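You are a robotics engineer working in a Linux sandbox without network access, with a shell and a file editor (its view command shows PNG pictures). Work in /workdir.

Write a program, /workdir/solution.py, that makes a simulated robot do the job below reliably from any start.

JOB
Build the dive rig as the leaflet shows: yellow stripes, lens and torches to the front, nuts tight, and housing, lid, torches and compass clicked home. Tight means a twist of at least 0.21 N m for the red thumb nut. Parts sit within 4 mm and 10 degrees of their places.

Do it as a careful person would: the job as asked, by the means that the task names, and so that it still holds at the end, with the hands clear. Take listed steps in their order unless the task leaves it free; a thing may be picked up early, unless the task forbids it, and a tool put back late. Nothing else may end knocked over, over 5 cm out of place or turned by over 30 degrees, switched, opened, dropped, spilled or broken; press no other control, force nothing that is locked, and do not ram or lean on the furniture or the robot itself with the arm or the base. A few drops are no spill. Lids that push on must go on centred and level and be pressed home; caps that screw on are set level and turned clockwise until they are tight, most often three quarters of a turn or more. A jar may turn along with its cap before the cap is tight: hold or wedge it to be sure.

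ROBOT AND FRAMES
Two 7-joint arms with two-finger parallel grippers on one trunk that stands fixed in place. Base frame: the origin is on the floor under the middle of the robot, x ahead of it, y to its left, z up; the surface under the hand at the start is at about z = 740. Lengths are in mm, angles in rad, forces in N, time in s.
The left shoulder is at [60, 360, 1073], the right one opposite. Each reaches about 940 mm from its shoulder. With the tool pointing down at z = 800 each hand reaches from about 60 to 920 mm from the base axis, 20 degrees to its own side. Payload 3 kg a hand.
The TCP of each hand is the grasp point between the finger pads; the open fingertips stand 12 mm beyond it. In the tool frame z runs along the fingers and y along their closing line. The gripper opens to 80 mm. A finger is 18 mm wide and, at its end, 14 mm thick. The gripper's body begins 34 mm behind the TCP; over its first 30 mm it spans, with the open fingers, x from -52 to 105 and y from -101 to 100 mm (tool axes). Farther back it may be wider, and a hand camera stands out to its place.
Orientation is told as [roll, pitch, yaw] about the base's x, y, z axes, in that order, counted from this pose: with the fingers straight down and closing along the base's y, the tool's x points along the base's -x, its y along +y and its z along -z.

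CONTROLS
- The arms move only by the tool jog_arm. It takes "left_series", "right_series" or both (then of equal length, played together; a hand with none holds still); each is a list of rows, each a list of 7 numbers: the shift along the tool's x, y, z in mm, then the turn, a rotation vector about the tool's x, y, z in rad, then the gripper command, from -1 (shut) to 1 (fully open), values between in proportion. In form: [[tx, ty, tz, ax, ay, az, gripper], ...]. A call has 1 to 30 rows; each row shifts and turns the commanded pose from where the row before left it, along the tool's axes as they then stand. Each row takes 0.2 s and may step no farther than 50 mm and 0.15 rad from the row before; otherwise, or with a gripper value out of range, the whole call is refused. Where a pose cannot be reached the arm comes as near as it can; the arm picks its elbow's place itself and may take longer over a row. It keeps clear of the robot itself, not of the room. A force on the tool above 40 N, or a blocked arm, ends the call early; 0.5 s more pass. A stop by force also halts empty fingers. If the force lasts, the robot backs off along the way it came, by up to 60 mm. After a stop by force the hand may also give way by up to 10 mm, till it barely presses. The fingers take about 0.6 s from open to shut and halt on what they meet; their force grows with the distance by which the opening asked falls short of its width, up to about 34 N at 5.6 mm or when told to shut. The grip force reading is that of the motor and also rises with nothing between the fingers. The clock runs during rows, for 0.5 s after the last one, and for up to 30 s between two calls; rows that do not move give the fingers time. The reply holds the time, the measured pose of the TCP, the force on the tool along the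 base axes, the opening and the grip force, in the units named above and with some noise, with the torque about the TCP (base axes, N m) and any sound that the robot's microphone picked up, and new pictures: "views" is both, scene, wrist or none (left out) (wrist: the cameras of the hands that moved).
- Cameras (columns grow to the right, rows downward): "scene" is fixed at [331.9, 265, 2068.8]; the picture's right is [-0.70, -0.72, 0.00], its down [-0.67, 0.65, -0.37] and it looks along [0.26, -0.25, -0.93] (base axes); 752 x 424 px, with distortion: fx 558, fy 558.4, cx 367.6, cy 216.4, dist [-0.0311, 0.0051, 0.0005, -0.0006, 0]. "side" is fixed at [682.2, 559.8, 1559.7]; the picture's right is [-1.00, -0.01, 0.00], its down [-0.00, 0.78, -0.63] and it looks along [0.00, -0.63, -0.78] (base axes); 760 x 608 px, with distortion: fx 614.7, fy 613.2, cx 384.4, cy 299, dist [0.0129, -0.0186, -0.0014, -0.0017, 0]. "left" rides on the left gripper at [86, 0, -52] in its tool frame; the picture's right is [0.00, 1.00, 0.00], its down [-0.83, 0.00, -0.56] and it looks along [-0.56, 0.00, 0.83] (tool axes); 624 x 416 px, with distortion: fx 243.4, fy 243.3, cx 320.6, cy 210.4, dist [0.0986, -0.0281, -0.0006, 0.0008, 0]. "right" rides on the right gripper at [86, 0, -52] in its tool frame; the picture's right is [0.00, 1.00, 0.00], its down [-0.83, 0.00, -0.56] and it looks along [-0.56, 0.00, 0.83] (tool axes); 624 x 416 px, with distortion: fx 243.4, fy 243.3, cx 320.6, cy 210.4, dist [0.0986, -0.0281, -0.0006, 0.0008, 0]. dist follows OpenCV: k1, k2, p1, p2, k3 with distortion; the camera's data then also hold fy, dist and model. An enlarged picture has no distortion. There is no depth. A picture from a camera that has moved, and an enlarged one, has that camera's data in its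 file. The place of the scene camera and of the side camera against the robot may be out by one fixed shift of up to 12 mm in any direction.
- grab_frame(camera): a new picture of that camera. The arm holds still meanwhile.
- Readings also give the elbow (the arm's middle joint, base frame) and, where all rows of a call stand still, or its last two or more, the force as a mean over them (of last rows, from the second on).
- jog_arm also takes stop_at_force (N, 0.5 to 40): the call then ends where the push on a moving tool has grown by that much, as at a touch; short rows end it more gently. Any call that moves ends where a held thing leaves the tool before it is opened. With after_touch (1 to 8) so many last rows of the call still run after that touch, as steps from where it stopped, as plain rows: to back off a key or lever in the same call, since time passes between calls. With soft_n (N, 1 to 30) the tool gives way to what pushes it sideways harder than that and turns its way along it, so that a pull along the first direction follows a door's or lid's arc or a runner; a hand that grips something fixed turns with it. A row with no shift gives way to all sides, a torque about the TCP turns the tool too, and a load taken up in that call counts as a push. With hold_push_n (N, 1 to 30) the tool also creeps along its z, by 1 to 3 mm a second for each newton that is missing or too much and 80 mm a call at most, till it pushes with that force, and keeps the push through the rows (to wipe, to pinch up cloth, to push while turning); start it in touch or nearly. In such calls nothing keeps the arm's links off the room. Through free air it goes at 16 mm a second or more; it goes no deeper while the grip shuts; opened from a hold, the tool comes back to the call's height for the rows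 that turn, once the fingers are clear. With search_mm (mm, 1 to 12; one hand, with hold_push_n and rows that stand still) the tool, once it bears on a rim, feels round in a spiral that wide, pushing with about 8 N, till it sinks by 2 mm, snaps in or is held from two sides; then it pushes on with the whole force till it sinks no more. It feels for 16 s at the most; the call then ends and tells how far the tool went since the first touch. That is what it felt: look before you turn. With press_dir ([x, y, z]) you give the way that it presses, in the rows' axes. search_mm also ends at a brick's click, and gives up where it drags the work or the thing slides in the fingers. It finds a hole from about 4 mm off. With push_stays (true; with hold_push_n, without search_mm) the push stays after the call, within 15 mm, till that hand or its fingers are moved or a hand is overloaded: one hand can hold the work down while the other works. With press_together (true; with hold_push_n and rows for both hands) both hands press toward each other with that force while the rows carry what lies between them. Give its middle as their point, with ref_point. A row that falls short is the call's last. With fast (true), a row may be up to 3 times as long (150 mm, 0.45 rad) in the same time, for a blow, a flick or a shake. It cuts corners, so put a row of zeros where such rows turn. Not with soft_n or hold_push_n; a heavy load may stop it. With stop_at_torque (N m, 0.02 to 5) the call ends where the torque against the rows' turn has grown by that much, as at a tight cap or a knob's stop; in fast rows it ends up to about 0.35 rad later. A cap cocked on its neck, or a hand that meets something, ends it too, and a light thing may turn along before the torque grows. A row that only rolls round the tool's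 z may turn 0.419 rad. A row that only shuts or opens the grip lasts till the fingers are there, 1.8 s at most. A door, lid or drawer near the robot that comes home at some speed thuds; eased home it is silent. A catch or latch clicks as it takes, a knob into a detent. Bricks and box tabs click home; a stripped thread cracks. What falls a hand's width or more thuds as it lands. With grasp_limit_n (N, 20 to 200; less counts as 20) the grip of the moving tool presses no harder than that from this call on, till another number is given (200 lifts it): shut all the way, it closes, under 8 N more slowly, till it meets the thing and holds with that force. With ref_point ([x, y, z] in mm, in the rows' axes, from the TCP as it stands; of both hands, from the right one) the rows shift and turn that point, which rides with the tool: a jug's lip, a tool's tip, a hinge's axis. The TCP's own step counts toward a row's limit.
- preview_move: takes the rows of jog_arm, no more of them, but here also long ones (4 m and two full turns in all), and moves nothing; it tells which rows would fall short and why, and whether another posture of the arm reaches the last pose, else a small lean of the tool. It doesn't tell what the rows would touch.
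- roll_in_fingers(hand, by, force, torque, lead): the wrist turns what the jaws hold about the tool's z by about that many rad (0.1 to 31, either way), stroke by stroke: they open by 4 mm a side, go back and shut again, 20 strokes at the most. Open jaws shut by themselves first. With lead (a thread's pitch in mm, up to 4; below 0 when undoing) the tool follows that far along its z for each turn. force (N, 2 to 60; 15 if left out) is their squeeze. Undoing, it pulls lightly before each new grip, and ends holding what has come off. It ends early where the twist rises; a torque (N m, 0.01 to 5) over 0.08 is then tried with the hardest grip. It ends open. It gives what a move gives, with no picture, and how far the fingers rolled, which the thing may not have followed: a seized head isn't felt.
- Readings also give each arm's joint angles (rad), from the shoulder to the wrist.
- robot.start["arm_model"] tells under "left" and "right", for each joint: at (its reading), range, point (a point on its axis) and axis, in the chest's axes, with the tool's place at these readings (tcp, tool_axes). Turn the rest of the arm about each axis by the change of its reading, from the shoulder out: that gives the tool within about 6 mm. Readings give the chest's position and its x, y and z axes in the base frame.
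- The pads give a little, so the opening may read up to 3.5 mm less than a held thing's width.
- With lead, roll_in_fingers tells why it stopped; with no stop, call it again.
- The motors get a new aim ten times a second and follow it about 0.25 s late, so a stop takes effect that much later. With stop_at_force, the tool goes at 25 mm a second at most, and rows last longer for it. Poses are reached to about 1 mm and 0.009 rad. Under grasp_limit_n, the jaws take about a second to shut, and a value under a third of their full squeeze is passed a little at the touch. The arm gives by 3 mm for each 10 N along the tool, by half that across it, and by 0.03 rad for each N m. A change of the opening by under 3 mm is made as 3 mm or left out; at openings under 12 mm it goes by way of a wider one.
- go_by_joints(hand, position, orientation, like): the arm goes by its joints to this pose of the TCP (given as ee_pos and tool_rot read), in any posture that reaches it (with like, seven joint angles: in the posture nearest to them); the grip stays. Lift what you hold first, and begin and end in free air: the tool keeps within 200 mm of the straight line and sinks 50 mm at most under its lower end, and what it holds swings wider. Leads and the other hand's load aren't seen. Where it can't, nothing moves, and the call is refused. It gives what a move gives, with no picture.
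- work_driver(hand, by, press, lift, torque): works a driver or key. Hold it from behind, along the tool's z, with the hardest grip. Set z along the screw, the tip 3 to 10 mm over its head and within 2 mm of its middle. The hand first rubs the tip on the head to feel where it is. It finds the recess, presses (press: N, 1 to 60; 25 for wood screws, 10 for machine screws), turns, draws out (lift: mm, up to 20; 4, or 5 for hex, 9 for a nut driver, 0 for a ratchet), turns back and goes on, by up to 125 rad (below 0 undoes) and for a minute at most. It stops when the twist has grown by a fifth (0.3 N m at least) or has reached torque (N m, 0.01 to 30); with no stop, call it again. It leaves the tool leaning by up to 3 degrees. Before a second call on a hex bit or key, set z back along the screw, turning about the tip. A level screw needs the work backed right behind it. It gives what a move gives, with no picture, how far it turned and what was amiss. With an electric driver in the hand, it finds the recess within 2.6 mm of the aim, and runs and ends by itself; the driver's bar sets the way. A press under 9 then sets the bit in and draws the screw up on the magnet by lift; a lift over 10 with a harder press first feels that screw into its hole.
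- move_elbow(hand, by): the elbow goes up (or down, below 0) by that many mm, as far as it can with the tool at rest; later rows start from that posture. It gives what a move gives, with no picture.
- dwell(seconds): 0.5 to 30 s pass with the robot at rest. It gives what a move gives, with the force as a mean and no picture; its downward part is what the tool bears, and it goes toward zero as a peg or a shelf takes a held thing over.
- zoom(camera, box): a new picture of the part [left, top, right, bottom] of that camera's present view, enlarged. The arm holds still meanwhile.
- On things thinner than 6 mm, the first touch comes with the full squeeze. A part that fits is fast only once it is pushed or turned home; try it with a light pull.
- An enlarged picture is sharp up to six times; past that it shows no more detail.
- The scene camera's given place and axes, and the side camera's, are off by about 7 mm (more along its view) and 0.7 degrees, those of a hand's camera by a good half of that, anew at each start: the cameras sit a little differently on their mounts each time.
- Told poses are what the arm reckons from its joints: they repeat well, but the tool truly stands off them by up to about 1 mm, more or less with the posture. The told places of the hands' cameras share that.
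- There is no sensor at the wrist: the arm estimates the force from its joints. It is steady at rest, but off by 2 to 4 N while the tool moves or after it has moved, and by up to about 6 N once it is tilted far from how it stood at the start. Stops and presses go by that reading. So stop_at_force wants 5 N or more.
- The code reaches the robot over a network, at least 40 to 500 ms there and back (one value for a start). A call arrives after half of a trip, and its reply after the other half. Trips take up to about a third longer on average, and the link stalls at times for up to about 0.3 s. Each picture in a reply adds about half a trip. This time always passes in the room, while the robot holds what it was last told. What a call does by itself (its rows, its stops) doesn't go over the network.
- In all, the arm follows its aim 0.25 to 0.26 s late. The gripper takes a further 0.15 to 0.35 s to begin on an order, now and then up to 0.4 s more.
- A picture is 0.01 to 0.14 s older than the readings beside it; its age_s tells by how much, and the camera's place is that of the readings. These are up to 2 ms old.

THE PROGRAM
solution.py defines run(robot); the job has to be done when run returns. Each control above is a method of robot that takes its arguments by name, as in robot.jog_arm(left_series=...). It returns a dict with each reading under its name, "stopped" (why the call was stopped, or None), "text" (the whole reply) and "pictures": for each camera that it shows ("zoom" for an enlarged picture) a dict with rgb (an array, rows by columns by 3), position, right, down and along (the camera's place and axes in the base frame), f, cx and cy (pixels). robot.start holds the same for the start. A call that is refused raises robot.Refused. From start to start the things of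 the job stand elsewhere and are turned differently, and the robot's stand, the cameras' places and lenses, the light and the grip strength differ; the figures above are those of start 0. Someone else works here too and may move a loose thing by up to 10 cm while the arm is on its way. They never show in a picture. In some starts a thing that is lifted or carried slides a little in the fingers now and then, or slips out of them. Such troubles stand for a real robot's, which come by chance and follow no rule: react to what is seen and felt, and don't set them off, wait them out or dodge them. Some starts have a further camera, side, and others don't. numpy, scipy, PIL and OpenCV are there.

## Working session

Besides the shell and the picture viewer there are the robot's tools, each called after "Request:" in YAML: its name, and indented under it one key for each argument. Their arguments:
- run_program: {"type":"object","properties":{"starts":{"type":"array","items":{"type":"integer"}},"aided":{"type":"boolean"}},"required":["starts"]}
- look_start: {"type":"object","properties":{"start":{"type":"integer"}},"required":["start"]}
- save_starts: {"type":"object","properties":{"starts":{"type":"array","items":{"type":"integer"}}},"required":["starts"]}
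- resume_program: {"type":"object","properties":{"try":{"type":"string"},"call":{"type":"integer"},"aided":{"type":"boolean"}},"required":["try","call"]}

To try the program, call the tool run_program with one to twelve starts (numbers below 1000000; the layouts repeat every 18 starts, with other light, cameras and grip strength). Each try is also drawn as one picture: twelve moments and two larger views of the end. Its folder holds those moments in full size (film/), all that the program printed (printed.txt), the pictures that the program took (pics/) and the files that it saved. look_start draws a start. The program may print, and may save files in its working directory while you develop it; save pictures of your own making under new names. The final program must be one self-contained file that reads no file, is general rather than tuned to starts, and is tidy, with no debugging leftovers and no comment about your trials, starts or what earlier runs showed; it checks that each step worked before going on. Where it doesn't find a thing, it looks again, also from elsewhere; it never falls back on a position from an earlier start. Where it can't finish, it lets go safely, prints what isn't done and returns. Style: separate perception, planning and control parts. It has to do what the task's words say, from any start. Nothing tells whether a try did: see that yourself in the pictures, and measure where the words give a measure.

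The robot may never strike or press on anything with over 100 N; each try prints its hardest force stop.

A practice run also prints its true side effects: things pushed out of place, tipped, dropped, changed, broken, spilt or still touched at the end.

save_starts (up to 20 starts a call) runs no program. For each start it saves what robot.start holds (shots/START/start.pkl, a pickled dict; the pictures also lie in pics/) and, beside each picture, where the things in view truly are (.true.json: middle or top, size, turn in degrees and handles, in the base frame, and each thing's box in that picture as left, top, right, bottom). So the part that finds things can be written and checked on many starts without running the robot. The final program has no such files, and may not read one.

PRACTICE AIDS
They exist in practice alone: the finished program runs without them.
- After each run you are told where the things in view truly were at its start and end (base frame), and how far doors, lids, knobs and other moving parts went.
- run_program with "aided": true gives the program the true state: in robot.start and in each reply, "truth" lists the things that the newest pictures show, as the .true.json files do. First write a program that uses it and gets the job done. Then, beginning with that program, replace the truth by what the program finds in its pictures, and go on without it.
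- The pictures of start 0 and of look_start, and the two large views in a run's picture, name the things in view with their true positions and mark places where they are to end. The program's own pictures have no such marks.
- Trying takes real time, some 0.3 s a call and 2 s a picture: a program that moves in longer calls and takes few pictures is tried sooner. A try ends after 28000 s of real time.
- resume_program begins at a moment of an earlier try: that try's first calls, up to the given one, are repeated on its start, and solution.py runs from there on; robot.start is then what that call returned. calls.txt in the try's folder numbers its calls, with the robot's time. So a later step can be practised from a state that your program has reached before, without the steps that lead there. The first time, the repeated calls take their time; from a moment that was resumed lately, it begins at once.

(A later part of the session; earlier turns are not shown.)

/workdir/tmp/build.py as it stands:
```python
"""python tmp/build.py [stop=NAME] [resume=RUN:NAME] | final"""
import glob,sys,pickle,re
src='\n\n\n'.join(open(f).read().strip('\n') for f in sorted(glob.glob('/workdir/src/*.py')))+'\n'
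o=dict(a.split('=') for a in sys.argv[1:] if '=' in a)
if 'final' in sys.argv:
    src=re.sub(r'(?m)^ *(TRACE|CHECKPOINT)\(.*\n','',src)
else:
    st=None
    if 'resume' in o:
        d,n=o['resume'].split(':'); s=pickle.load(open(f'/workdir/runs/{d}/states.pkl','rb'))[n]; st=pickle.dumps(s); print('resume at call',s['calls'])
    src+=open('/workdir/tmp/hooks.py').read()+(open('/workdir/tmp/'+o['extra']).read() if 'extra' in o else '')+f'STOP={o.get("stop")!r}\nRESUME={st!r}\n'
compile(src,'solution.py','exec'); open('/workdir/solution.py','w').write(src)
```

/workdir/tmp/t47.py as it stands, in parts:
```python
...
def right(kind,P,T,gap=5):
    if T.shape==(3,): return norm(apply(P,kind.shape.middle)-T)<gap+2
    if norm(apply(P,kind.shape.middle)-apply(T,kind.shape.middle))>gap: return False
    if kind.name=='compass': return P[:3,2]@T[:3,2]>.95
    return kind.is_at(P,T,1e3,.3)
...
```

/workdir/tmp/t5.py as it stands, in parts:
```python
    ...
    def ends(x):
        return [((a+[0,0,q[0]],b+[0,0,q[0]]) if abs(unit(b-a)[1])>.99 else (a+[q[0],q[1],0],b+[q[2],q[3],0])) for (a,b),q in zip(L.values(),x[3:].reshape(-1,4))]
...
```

Request:
run_program:
  starts: [68,69,74,66]

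```text
start 68: the program ran to its end; ended at 1309 s after 780 calls; force stops 0; side effects: none; picture: runs/039_start68/film.png
truly, at the start (base frame, mm): blue rig base middle [675.0, -34.0, 805.0], turned -93.0 degrees; steel trim weight middle [773.0, 169.0, 750.0], turned -90.0 degrees; black hand grip middle [777.0, 291.0, 786.0], turned -90.0 degrees; steel trim weight middle [702.0, 149.0, 750.0], turned 153.0 degrees; black hand grip middle [635.0, 239.0, 786.0], turned -5.0 degrees; white rig camera middle [755.0, 73.0, 762.0], turned -88.0 degrees; orange slide filter middle [585.0, 173.0, 766.0], turned -90.0 degrees; blue top bar middle [669.0, -451.0, 769.0], turned -178.0 degrees; yellow float middle [782.0, -192.0, 762.0], turned 68.0 degrees; yellow float middle [707.0, -366.0, 766.0], turned -3.0 degrees; open-top rig housing middle [698.0, 285.0, 763.0], turned -90.0 degrees; teal housing lid middle [587.0, 297.0, 752.0], turned 12.0 degrees; red thumb nut middle [623.0, -264.0, 752.0], turned -88.0 degrees; red thumb nut middle [625.0, -332.0, 752.0], turned -88.0 degrees; black dive torch middle [769.0, -266.0, 779.0], turned -88.0 degrees; black dive torch middle [771.0, -334.0, 779.0], turned -88.0 degrees
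truly, at the end (base frame, mm): blue rig base middle [419.0, 2.0, 805.0], turned -91.0 degrees; steel trim weight middle [419.0, -90.0, 758.0], turned -67.0 degrees; black hand grip middle [418.0, -89.0, 806.0], turned 90.0 degrees; steel trim weight middle [420.0, 95.0, 758.0], turned 78.0 degrees; black hand grip middle [420.0, 93.0, 806.0], turned -5.0 degrees; white rig camera middle [423.0, 1.0, 778.0], turned -90.0 degrees; orange slide filter middle [400.0, 3.0, 785.0], turned -90.0 degrees; blue top bar middle [419.0, 2.0, 865.0], turned -91.0 degrees; yellow float middle [419.0, -44.0, 878.0], turned 144.0 degrees; yellow float middle [419.0, 48.0, 878.0], turned -4.0 degrees; open-top rig housing middle [418.0, 2.0, 771.0], turned -91.0 degrees; teal housing lid middle [423.0, 2.0, 798.0], turned 89.0 degrees; red thumb nut middle [418.0, -90.0, 864.0], turned 145.0 degrees; red thumb nut middle [420.0, 94.0, 864.0], turned -135.0 degrees; black dive torch middle [421.0, 136.0, 879.0], turned -91.0 degrees; black dive torch middle [417.0, -132.0, 879.0], turned -91.0 degrees
Trying again: the right arm did not get through (stopped in row 7 (right hand): the held thing left the tool; the commanded pose is now the measured one).
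Trying again: the left arm did not get through (stopped in row 23 (left hand): the held thing left the tool; the commanded pose is now the measured one).
Trying again: dropped on purpose.
Trying again: the float did not come up with the hand.
not done []
calls 780 t 1308.9 cpu 193

start 69: the program ran to its end; ended at 1252 s after 764 calls; force stops 0; side effects: none; picture: runs/039_start69/film.png
truly, at the start (base frame, mm): blue rig base middle [636.0, 36.0, 805.0], turned -132.0 degrees; steel trim weight middle [786.0, 120.0, 746.0], turned 11.0 degrees; black hand grip middle [795.0, 239.0, 786.0], turned -98.0 degrees; steel trim weight middle [674.0, 230.0, 750.0], turned 140.0 degrees; black hand grip middle [744.0, 196.0, 786.0], turned -2.0 degrees; white rig camera middle [635.0, 335.0, 766.0], turned -90.0 degrees; orange slide filter middle [585.0, 223.0, 766.0], turned -90.0 degrees; blue top bar middle [703.0, -362.0, 771.0], turned 8.0 degrees; yellow float middle [677.0, -138.0, 762.0], turned -179.0 degrees; yellow float middle [782.0, -119.0, 762.0], turned 166.0 degrees; open-top rig housing middle [698.0, 335.0, 763.0], turned -90.0 degrees; teal housing lid middle [573.0, 335.0, 752.0], turned -90.0 degrees; red thumb nut middle [623.0, -207.0, 752.0], turned -90.0 degrees; red thumb nut middle [623.0, -275.0, 752.0], turned -90.0 degrees; black dive torch middle [769.0, -213.0, 779.0], turned -90.0 degrees; black dive torch middle [769.0, -281.0, 779.0], turned -90.0 degrees
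truly, at the end (base frame, mm): blue rig base middle [420.0, 1.0, 805.0], turned -91.0 degrees; steel trim weight middle [419.0, -92.0, 758.0], turned 40.0 degrees; black hand grip middle [419.0, -92.0, 806.0], turned -99.0 degrees; steel trim weight middle [421.0, 92.0, 758.0], turned -161.0 degrees; black hand grip middle [422.0, 92.0, 806.0], turned -3.0 degrees; white rig camera middle [425.0, 0.0, 778.0], turned -90.0 degrees; orange slide filter middle [401.0, 1.0, 785.0], turned -91.0 degrees; blue top bar middle [421.0, 0.0, 865.0], turned -91.0 degrees; yellow float middle [421.0, 47.0, 878.0], turned 180.0 degrees; yellow float middle [420.0, -46.0, 878.0], turned 119.0 degrees; open-top rig housing middle [420.0, 1.0, 771.0], turned -91.0 degrees; teal housing lid middle [424.0, 1.0, 798.0], turned -91.0 degrees; red thumb nut middle [419.0, -91.0, 864.0], turned -154.0 degrees; red thumb nut middle [421.0, 93.0, 864.0], turned -83.0 degrees; black dive torch middle [423.0, 134.0, 879.0], turned -91.0 degrees; black dive torch middle [419.0, -134.0, 879.0], turned -91.0 degrees
Trying again: dropped on purpose.
Trying again: the right arm did not get through (stopped in row 19 (right hand): the held thing left the tool; the commanded pose is now the measured one).
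Trying again: the hand met something on its way to the torch.
not done []
calls 764 t 1252.1 cpu 124

start 74: the program ran to its end; ended at 1168 s after 704 calls; force stops 0; side effects: none; picture: runs/039_start74/film.png
truly, at the start (base frame, mm): blue rig base middle [643.0, -14.0, 805.0], turned -135.0 degrees; steel trim weight middle [773.0, 219.0, 750.0], turned -90.0 degrees; black hand grip middle [800.0, 334.0, 786.0], turned -51.0 degrees; steel trim weight middle [684.0, 205.0, 750.0], turned -67.0 degrees; black hand grip middle [681.0, 136.0, 782.0], turned -9.0 degrees; white rig camera middle [641.0, 344.0, 766.0], turned 92.0 degrees; orange slide filter middle [585.0, 223.0, 766.0], turned -90.0 degrees; blue top bar middle [653.0, -399.0, 768.0], turned -9.0 degrees; yellow float middle [691.0, -207.0, 766.0], turned -90.0 degrees; yellow float middle [691.0, -275.0, 766.0], turned -90.0 degrees; open-top rig housing middle [698.0, 335.0, 763.0], turned -90.0 degrees; teal housing lid middle [573.0, 335.0, 752.0], turned -90.0 degrees; red thumb nut middle [623.0, -207.0, 752.0], turned -90.0 degrees; red thumb nut middle [623.0, -275.0, 752.0], turned -90.0 degrees; black dive torch middle [769.0, -213.0, 779.0], turned -90.0 degrees; black dive torch middle [769.0, -281.0, 779.0], turned -90.0 degrees
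truly, at the end (base frame, mm): blue rig base middle [419.0, 2.0, 805.0], turned -90.0 degrees; steel trim weight middle [420.0, -90.0, 758.0], turned 45.0 degrees; black hand grip middle [420.0, -89.0, 806.0], turned -50.0 degrees; steel trim weight middle [420.0, 94.0, 758.0], turned -112.0 degrees; black hand grip middle [420.0, 93.0, 806.0], turned -9.0 degrees; white rig camera middle [423.0, 2.0, 778.0], turned -88.0 degrees; orange slide filter middle [401.0, 2.0, 785.0], turned -90.0 degrees; blue top bar middle [420.0, 3.0, 865.0], turned -90.0 degrees; yellow float middle [420.0, 49.0, 878.0], turned -45.0 degrees; yellow float middle [420.0, -44.0, 878.0], turned -89.0 degrees; open-top rig housing middle [419.0, 2.0, 771.0], turned -90.0 degrees; teal housing lid middle [423.0, 2.0, 798.0], turned -90.0 degrees; red thumb nut middle [419.0, -90.0, 864.0], turned -144.0 degrees; red thumb nut middle [419.0, 94.0, 864.0], turned -78.0 degrees; black dive torch middle [419.0, 137.0, 879.0], turned -89.0 degrees; black dive torch middle [420.0, -131.0, 879.0], turned -90.0 degrees
Trying again: dropped on purpose.
not done []
calls 704 t 1168.2 cpu 147

start 66: the program ran to its end; ended at 1262 s after 702 calls; force stops 0; side effects: none; picture: runs/039_start66/film.png
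truly, at the start (base frame, mm): blue rig base middle [715.0, 86.0, 805.0], turned -89.0 degrees; steel trim weight middle [603.0, 245.0, 746.0], turned 23.0 degrees; black hand grip middle [829.0, 449.0, 786.0], turned -90.0 degrees; steel trim weight middle [749.0, 345.0, 750.0], turned -23.0 degrees; black hand grip middle [821.0, 371.0, 786.0], turned -3.0 degrees; white rig camera middle [833.0, 316.0, 766.0], turned -174.0 degrees; orange slide filter middle [636.0, 332.0, 766.0], turned -90.0 degrees; blue top bar middle [723.0, -257.0, 771.0], turned 0.0 degrees; yellow float middle [741.0, -107.0, 766.0], turned -90.0 degrees; yellow float middle [741.0, -175.0, 766.0], turned -90.0 degrees; open-top rig housing middle [750.0, 444.0, 763.0], turned -90.0 degrees; teal housing lid middle [625.0, 445.0, 752.0], turned -90.0 degrees; red thumb nut middle [665.0, -101.0, 752.0], turned -75.0 degrees; red thumb nut middle [673.0, -175.0, 752.0], turned -90.0 degrees; black dive torch middle [819.0, -113.0, 779.0], turned -90.0 degrees; black dive torch middle [819.0, -181.0, 779.0], turned -90.0 degrees
truly, at the end (base frame, mm): blue rig base middle [472.0, 0.0, 805.0], turned -90.0 degrees; steel trim weight middle [473.0, 91.0, 758.0], turned -52.0 degrees; black hand grip middle [473.0, -92.0, 806.0], turned -91.0 degrees; steel trim weight middle [473.0, -92.0, 758.0], turned -22.0 degrees; black hand grip middle [473.0, 92.0, 806.0], turned -2.0 degrees; white rig camera middle [476.0, 0.0, 778.0], turned -88.0 degrees; orange slide filter middle [453.0, 1.0, 785.0], turned -90.0 degrees; blue top bar middle [473.0, 0.0, 865.0], turned -90.0 degrees; yellow float middle [473.0, 47.0, 878.0], turned 119.0 degrees; yellow float middle [473.0, -45.0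, 878.0], turned -90.0 degrees; open-top rig housing middle [472.0, 0.0, 771.0], turned -90.0 degrees; teal housing lid middle [476.0, 0.0, 798.0], turned -90.0 degrees; red thumb nut middle [472.0, -92.0, 864.0], turned -170.0 degrees; red thumb nut middle [473.0, 92.0, 864.0], turned -82.0 degrees; black dive torch middle [473.0, -134.0, 879.0], turned -90.0 degrees; black dive torch middle [474.0, 134.0, 879.0], turned -90.0 degrees
Trying again: dropped on purpose.
not done []
calls 702 t 1261.5 cpu 135
```

```bash
cd /workdir; python tmp/build.py final; python tmp/lint.py; cp -r src tmp/src_040; cp solution.py tmp/final_040.py; cat > tmp/ends.py <<'E'
import glob, cv2, numpy as np, os, sys
tiles=[]
for d in sorted(glob.glob(f'/workdir/runs/{sys.argv[1]}_start*'),key=lambda d:int(d.split('start')[-1])):
    fs=sorted(glob.glob(d+'/pics/*right.png'), key=lambda f:int(os.path.basename(f).split('_')[0]))
    im=cv2.resize(cv2.imread(fs[-5])[70:330,120:520],(480,312),interpolation=cv2.INTER_CUBIC)
    cv2.putText(im,d.split('start')[-1],(6,24),0,0.8,(0,255,255),2); tiles.append(im)
c=int(sys.argv[2]); tiles+=[tiles[0]*0]*(-len(tiles)%c)
cv2.imwrite('/workdir/tmp/ends.png',np.vstack([np.hstack(tiles[k:k+c]) for k in range(0,len(tiles),c)]))
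E
python tmp/ends.py 039 2; for s in 66 68 69 74; do echo $s; sed -n '/===== 11_compass/,/===== 12_float/p' runs/039_start$s/trace.txt | grep -E "DROPPED|fallen|plan|TROUBLE|seated" | cut -c1-150; done
```

```text
attrs never read set()
long []
lines 2767 trail []
3blank []
[(2725, '                print(f"Trying again: {trouble}.")'), (2762, '        print(f"Stopping: {trouble}.")'), (2766, '    print(f"Not done: {\', \'.join(missing)}." if missing else "The rig is built.")')]
66
[532] plan compass True 2.30 0.00 w 29.80
[545] DROPPED compass [ 617. -141.  772.]
[546] TROUBLE dropped on purpose
[562] fallen compass #354 e0.84 c0.93 n777 in1.0 x=0.006,-0.013,-0.002,-0.001,-0.001,-0.003 @610.1,-136.9,745.3 y-90.2 l0.00
[562] plan compass True 2.60 0.00 w 29.80
[588] seated compass #369 e0.82 c0.90 n376 in1.0 x=-0.21,-0.055,-0.19,0.009,-0.002,0.009 @472.6,0.2,851.7 y-89.6 l0.01
68
[595] plan compass True 1.20 0.00 w 29.80
[605] DROPPED compass [ 567. -299.  771.]
[606] TROUBLE dropped on purpose
[620] fallen compass #704 e0.83 c0.88 n792 in1.0 x=-0.001,0.002,-0.004,0,-0,0 @563.4,-294.3,745.3 y-88.6 l0.01
[620] plan compass True 1.30 0.00 w 29.80
[644] seated compass #717 e0.86 c0.95 n376 in1.0 x=-0.14,-0.27,0.37,0.006,-0.001,0.005 @417.7,1.4,851.5 y-90.1 l0.01
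69
[514] plan compass True 1.20 0.00 w 29.80
[524] DROPPED compass [ 566. -258.  771.]
[525] TROUBLE dropped on purpose
[539] fallen compass #438 e0.84 c0.93 n790 in1.0 x=0.024,0.009,-0.03,0.001,-0.004,0.001 @562.8,-252.1,744.6 y18.7 l0.00
[539] plan compass True 1.20 0.00 w 29.80
[563] seated compass #450 e0.88 c0.98 n398 in1.0 x=-0.61,-0.79,0.16,0.004,-0.003,-0.009 @419.8,-0.2,851.0 y-91.6 l0.01
74
[541] plan compass True 1.40 0.00 w 29.80
[551] DROPPED compass [ 554. -217.  771.]
[552] TROUBLE dropped on purpose
[566] fallen compass #362 e0.86 c0.94 n789 in1.0 x=-0.016,0.007,0.029,0.001,0.002,0 @548.7,-211.9,744.8 y1.9 l0.00
[566] plan compass True 2.20 0.00 w 29.80
[590] seated compass #372 e0.87 c0.98 n396 in1.0 x=-0.065,-0.14,0.021,0.005,-0.001,0.005 @419.4,0.0,851.4 y-88.8 l0.01
```

View /workdir/tmp/ends.png

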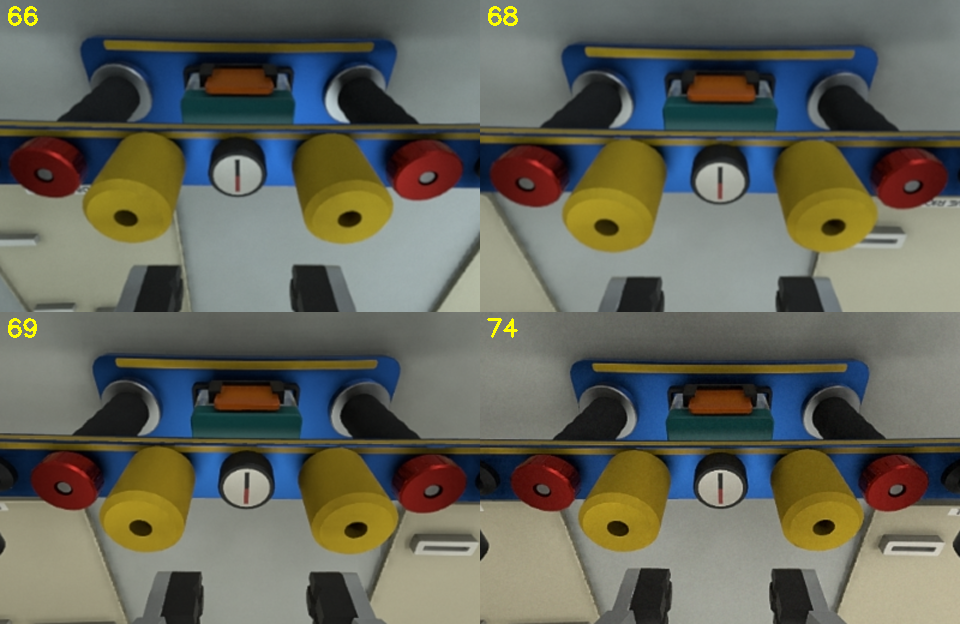

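```bash
cd /workdir; python tmp/build.py resume=037_start66:T668 stop=12_float
```

```text
resume at call 668
```

Request:
resume_program:
  try: "037_start66"
  call: 668

```text
start 66: the program ran to its end; ended at 1427 s after 72 calls; force stops 0; side effects: none; picture: runs/040_start66/film.png
truly, at the start (base frame, mm): blue rig base middle [715.0, 86.0, 805.0], turned -89.0 degrees; steel trim weight middle [603.0, 245.0, 746.0], turned 23.0 degrees; black hand grip middle [829.0, 449.0, 786.0], turned -90.0 degrees; steel trim weight middle [749.0, 345.0, 750.0], turned -23.0 degrees; black hand grip middle [821.0, 371.0, 786.0], turned -3.0 degrees; white rig camera middle [833.0, 316.0, 766.0], turned -174.0 degrees; orange slide filter middle [636.0, 332.0, 766.0], turned -90.0 degrees; blue top bar middle [723.0, -257.0, 771.0], turned 0.0 degrees; yellow float middle [741.0, -107.0, 766.0], turned -90.0 degrees; yellow float middle [741.0, -175.0, 766.0], turned -90.0 degrees; open-top rig housing middle [750.0, 444.0, 763.0], turned -90.0 degrees; teal housing lid middle [625.0, 445.0, 752.0], turned -90.0 degrees; red thumb nut middle [665.0, -101.0, 752.0], turned -75.0 degrees; red thumb nut middle [673.0, -175.0, 752.0], turned -90.0 degrees; black dive torch middle [819.0, -113.0, 779.0], turned -90.0 degrees; black dive torch middle [819.0, -181.0, 779.0], turned -90.0 degrees
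truly, at the end (base frame, mm): blue rig base middle [471.0, 0.0, 805.0], turned -90.0 degrees; steel trim weight middle [471.0, 92.0, 758.0], turned -52.0 degrees; black hand grip middle [470.0, -92.0, 806.0], turned 90.0 degrees; steel trim weight middle [470.0, -91.0, 758.0], turned 129.0 degrees; black hand grip middle [471.0, 93.0, 806.0], turned -2.0 degrees; white rig camera middle [474.0, -1.0, 778.0], turned -89.0 degrees; orange slide filter middle [451.0, -1.0, 785.0], turned -90.0 degrees; blue top bar middle [471.0, 0.0, 865.0], turned -90.0 degrees; yellow float middle [741.0, -107.0, 766.0], turned -90.0 degrees; yellow float middle [741.0, -175.0, 766.0], turned -90.0 degrees; open-top rig housing middle [470.0, 0.0, 771.0], turned -90.0 degrees; teal housing lid middle [475.0, 0.0, 798.0], turned 90.0 degrees; red thumb nut middle [470.0, -92.0, 864.0], turned -66.0 degrees; red thumb nut middle [471.0, 92.0, 864.0], turned -142.0 degrees; black dive torch middle [819.0, -113.0, 779.0], turned -90.0 degrees; black dive torch middle [819.0, -181.0, 779.0], turned -90.0 degrees
calls 72 t 1426.7 cpu 29
```

```bash
cd /workdir; python tmp/build.py final; python tmp/lint.py; cmp solution.py tmp/final_040.py && echo final; grep -E "compass|TROUBLE|=====|miss|set down" runs/040_start66/trace.txt | cut -c1-160; cp $(ls runs/040_start66/pics/*zoom.png | tail -1) tmp/m1.png
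```

```text
attrs never read set()
long []
lines 2767 trail []
3blank []
[(2725, '                print(f"Trying again: {trouble}.")'), (2762, '        print(f"Stopping: {trouble}.")'), (2766, '    print(f"Not done: {\', \'.join(missing)}." if missing else "The rig is built.")')]
final
[3] ===== base t=1286.5 cpu 1
[3] ===== 11_compass t=1286.5 cpu 1
[9] suspect compass black [449. -96. 755.] #7 e0.22 c0.99 n27 in1.0 x=0.23,0.072,2.35,0.009,-0.17,0.002 @449.8,-93.2,758.9 y-28.5 l1.76
[9] suspect compass black [ 526. -149.  755.] #14 e0.69 c0.94 n139 in1.0 x=0.017,0.45,0.38,0.026,-0.001,-0.005 @515.4,-145.6,756.3 y-104.6 l1.67
[9] suspect compass any [553. -17. 755.] None
[15] fallen compass #32 e0.62 c0.98 n612 in1.0 x=0.038,0.15,0.11,0.011,-0.001,0.017 @515.9,-145.6,755.9 y-107.1 l1.66
[15] plan compass False 8.90 0.00 w 29.80
[20] confirm compass #34 e0.68 c0.65 n199 in1.0 x=0.051,0.055,-0.024,-0.005 @519.6,-145.3,756.3 y-101.5 l1.66
[20] take compass left [ 535.48 -147.54  757.15    2.79   -0.7     0.53] 46 [20.8 47.3]
[20] plan compass False 3.20 0.00 w 29.80
[23] confirm compass #38 e0.77 c0.68 n189 in1.0 x=0.044,-0.37,-0.046,0.008 @519.6,-145.7,756.2 y-101.0 l1.66
[23] take compass left [ 536.37 -150.58  758.09    2.85    0.04    0.3 ] 46 [-1.2 -8.8]
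[26] confirm compass #40 e0.75 c0.59 n197 in1.0 x=0.21,0.052,-0.061,-0.04 @519.9,-145.3,756.2 y-103.3 l1.66
[33] held compass #41 e0.76 c1.00 n184 in1.0 x=0.63,-0.048,0.17,0.002,0.028,-0.011 @478.5,300.1,771.9 y58.3 l0.43
[35] set down [ 0.3 -0.7  2.4] -1.20
[38] confirm compass #43 e0.20 c0.45 n194 in1.0 x=8.62,-10.7,0.001,-0.17 @487.4,289.5,744.7 y48.3 l0.46
[43] suspect compass black [451.  89. 755.] #50 e0.40 c0.43 n84 in1.0 x=0.084,-0.035,-0.13,0.002,0.009,0 @459.6,87.5,758.4 y108.0 l1.60
[43] suspect compass black [472. 301. 755.] #57 e0.63 c0.51 n197 in1.0 x=0.1,-0.04,0.33,-0.047,-0.052,0.015 @480.3,302.8,751.7 y57.1 l0.09
[43] suspect compass black [639. 534. 755.] #58 e0.42 c0.26 n167 in1.0 x=0.081,0.12,-1.38,0.024,-0.16,-0 @644.4,544.9,775.1 y-68.9 l1.91
[43] suspect compass black [681. 559. 755.] #66 e0.40 c0.41 n200 in1.0 x=-0.5,-0.015,-1.98,-0.039,0.16,0.012 @670.9,565.3,757.0 y32.5 l1.67
[43] suspect compass black [ 795. -187.  755.] #69 e0.33 c0.48 n98 in1.0 x=-0.34,-0.85,0.48,0.012,-0.009,0.001 @804.8,-183.7,763.2 y102.3 l2.65
[43] suspect compass black [ 793. -116.  755.] #77 e0.45 c0.65 n108 in1.0 x=0.1,0.092,-0.16,-0,0.072,-0.002 @796.1,-109.4,767.5 y-76.9 l2.53
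[43] suspect compass any [474. 300. 755.] #84 e0.62 c0.63 n195 in1.0 x=-0.15,-0.17,0.45,0.036,0.033,-0.044 @482.1,302.4,746.7 y65.3 l0.06
[49] fallen compass #99 e0.82 c0.87 n786 in1.0 x=-0.002,0.017,-0.003,0.003,0,-0.001 @483.6,304.0,741.8 y56.7 l0.00
[49] plan compass True 1.30 0.00 w 29.80
[52] confirm compass #103 e0.64 c0.81 n197 in1.0 x=-0.095,-0.17,0.033,-0.003 @483.5,303.9,741.8 y56.6 l0.00
[52] take compass left [483.48 303.92 761.79  -0.06  -0.    -0.  ] 46 [ -8.7 -49.5]
[55] confirm compass #104 e0.78 c0.99 n187 in1.0 x=-0.36,0.4,-0.088,-0.004 @483.2,304.3,741.7 y56.3 l0.00
[61] held compass #105 e0.82 c0.92 n334 in1.0 x=-0.28,0.012,0.083,0.001,-0.004,0.008 @469.2,-1.6,891.6 y-90.7 l0.00
[61] miss [2.28 1.91] [-0.001  0.     0.005] 40.22
[64] held compass #108 e0.83 c0.89 n336 in1.0 x=0.087,0.027,-0.052,0.002,0.004,-0.003 @471.6,0.5,861.9 y-90.5 l0.01
[64] miss [ 0.46 -0.02] [-0.005  0.004  0.003] 10.15
[72] seated compass #111 e0.81 c0.88 n376 in1.0 x=0.51,-2.02,0.12,0.013,-0.001,0.005 @470.1,-0.2,851.8 y-90.1 l0.01
[72] ===== 12_float t=1426.7 cpu 29
```

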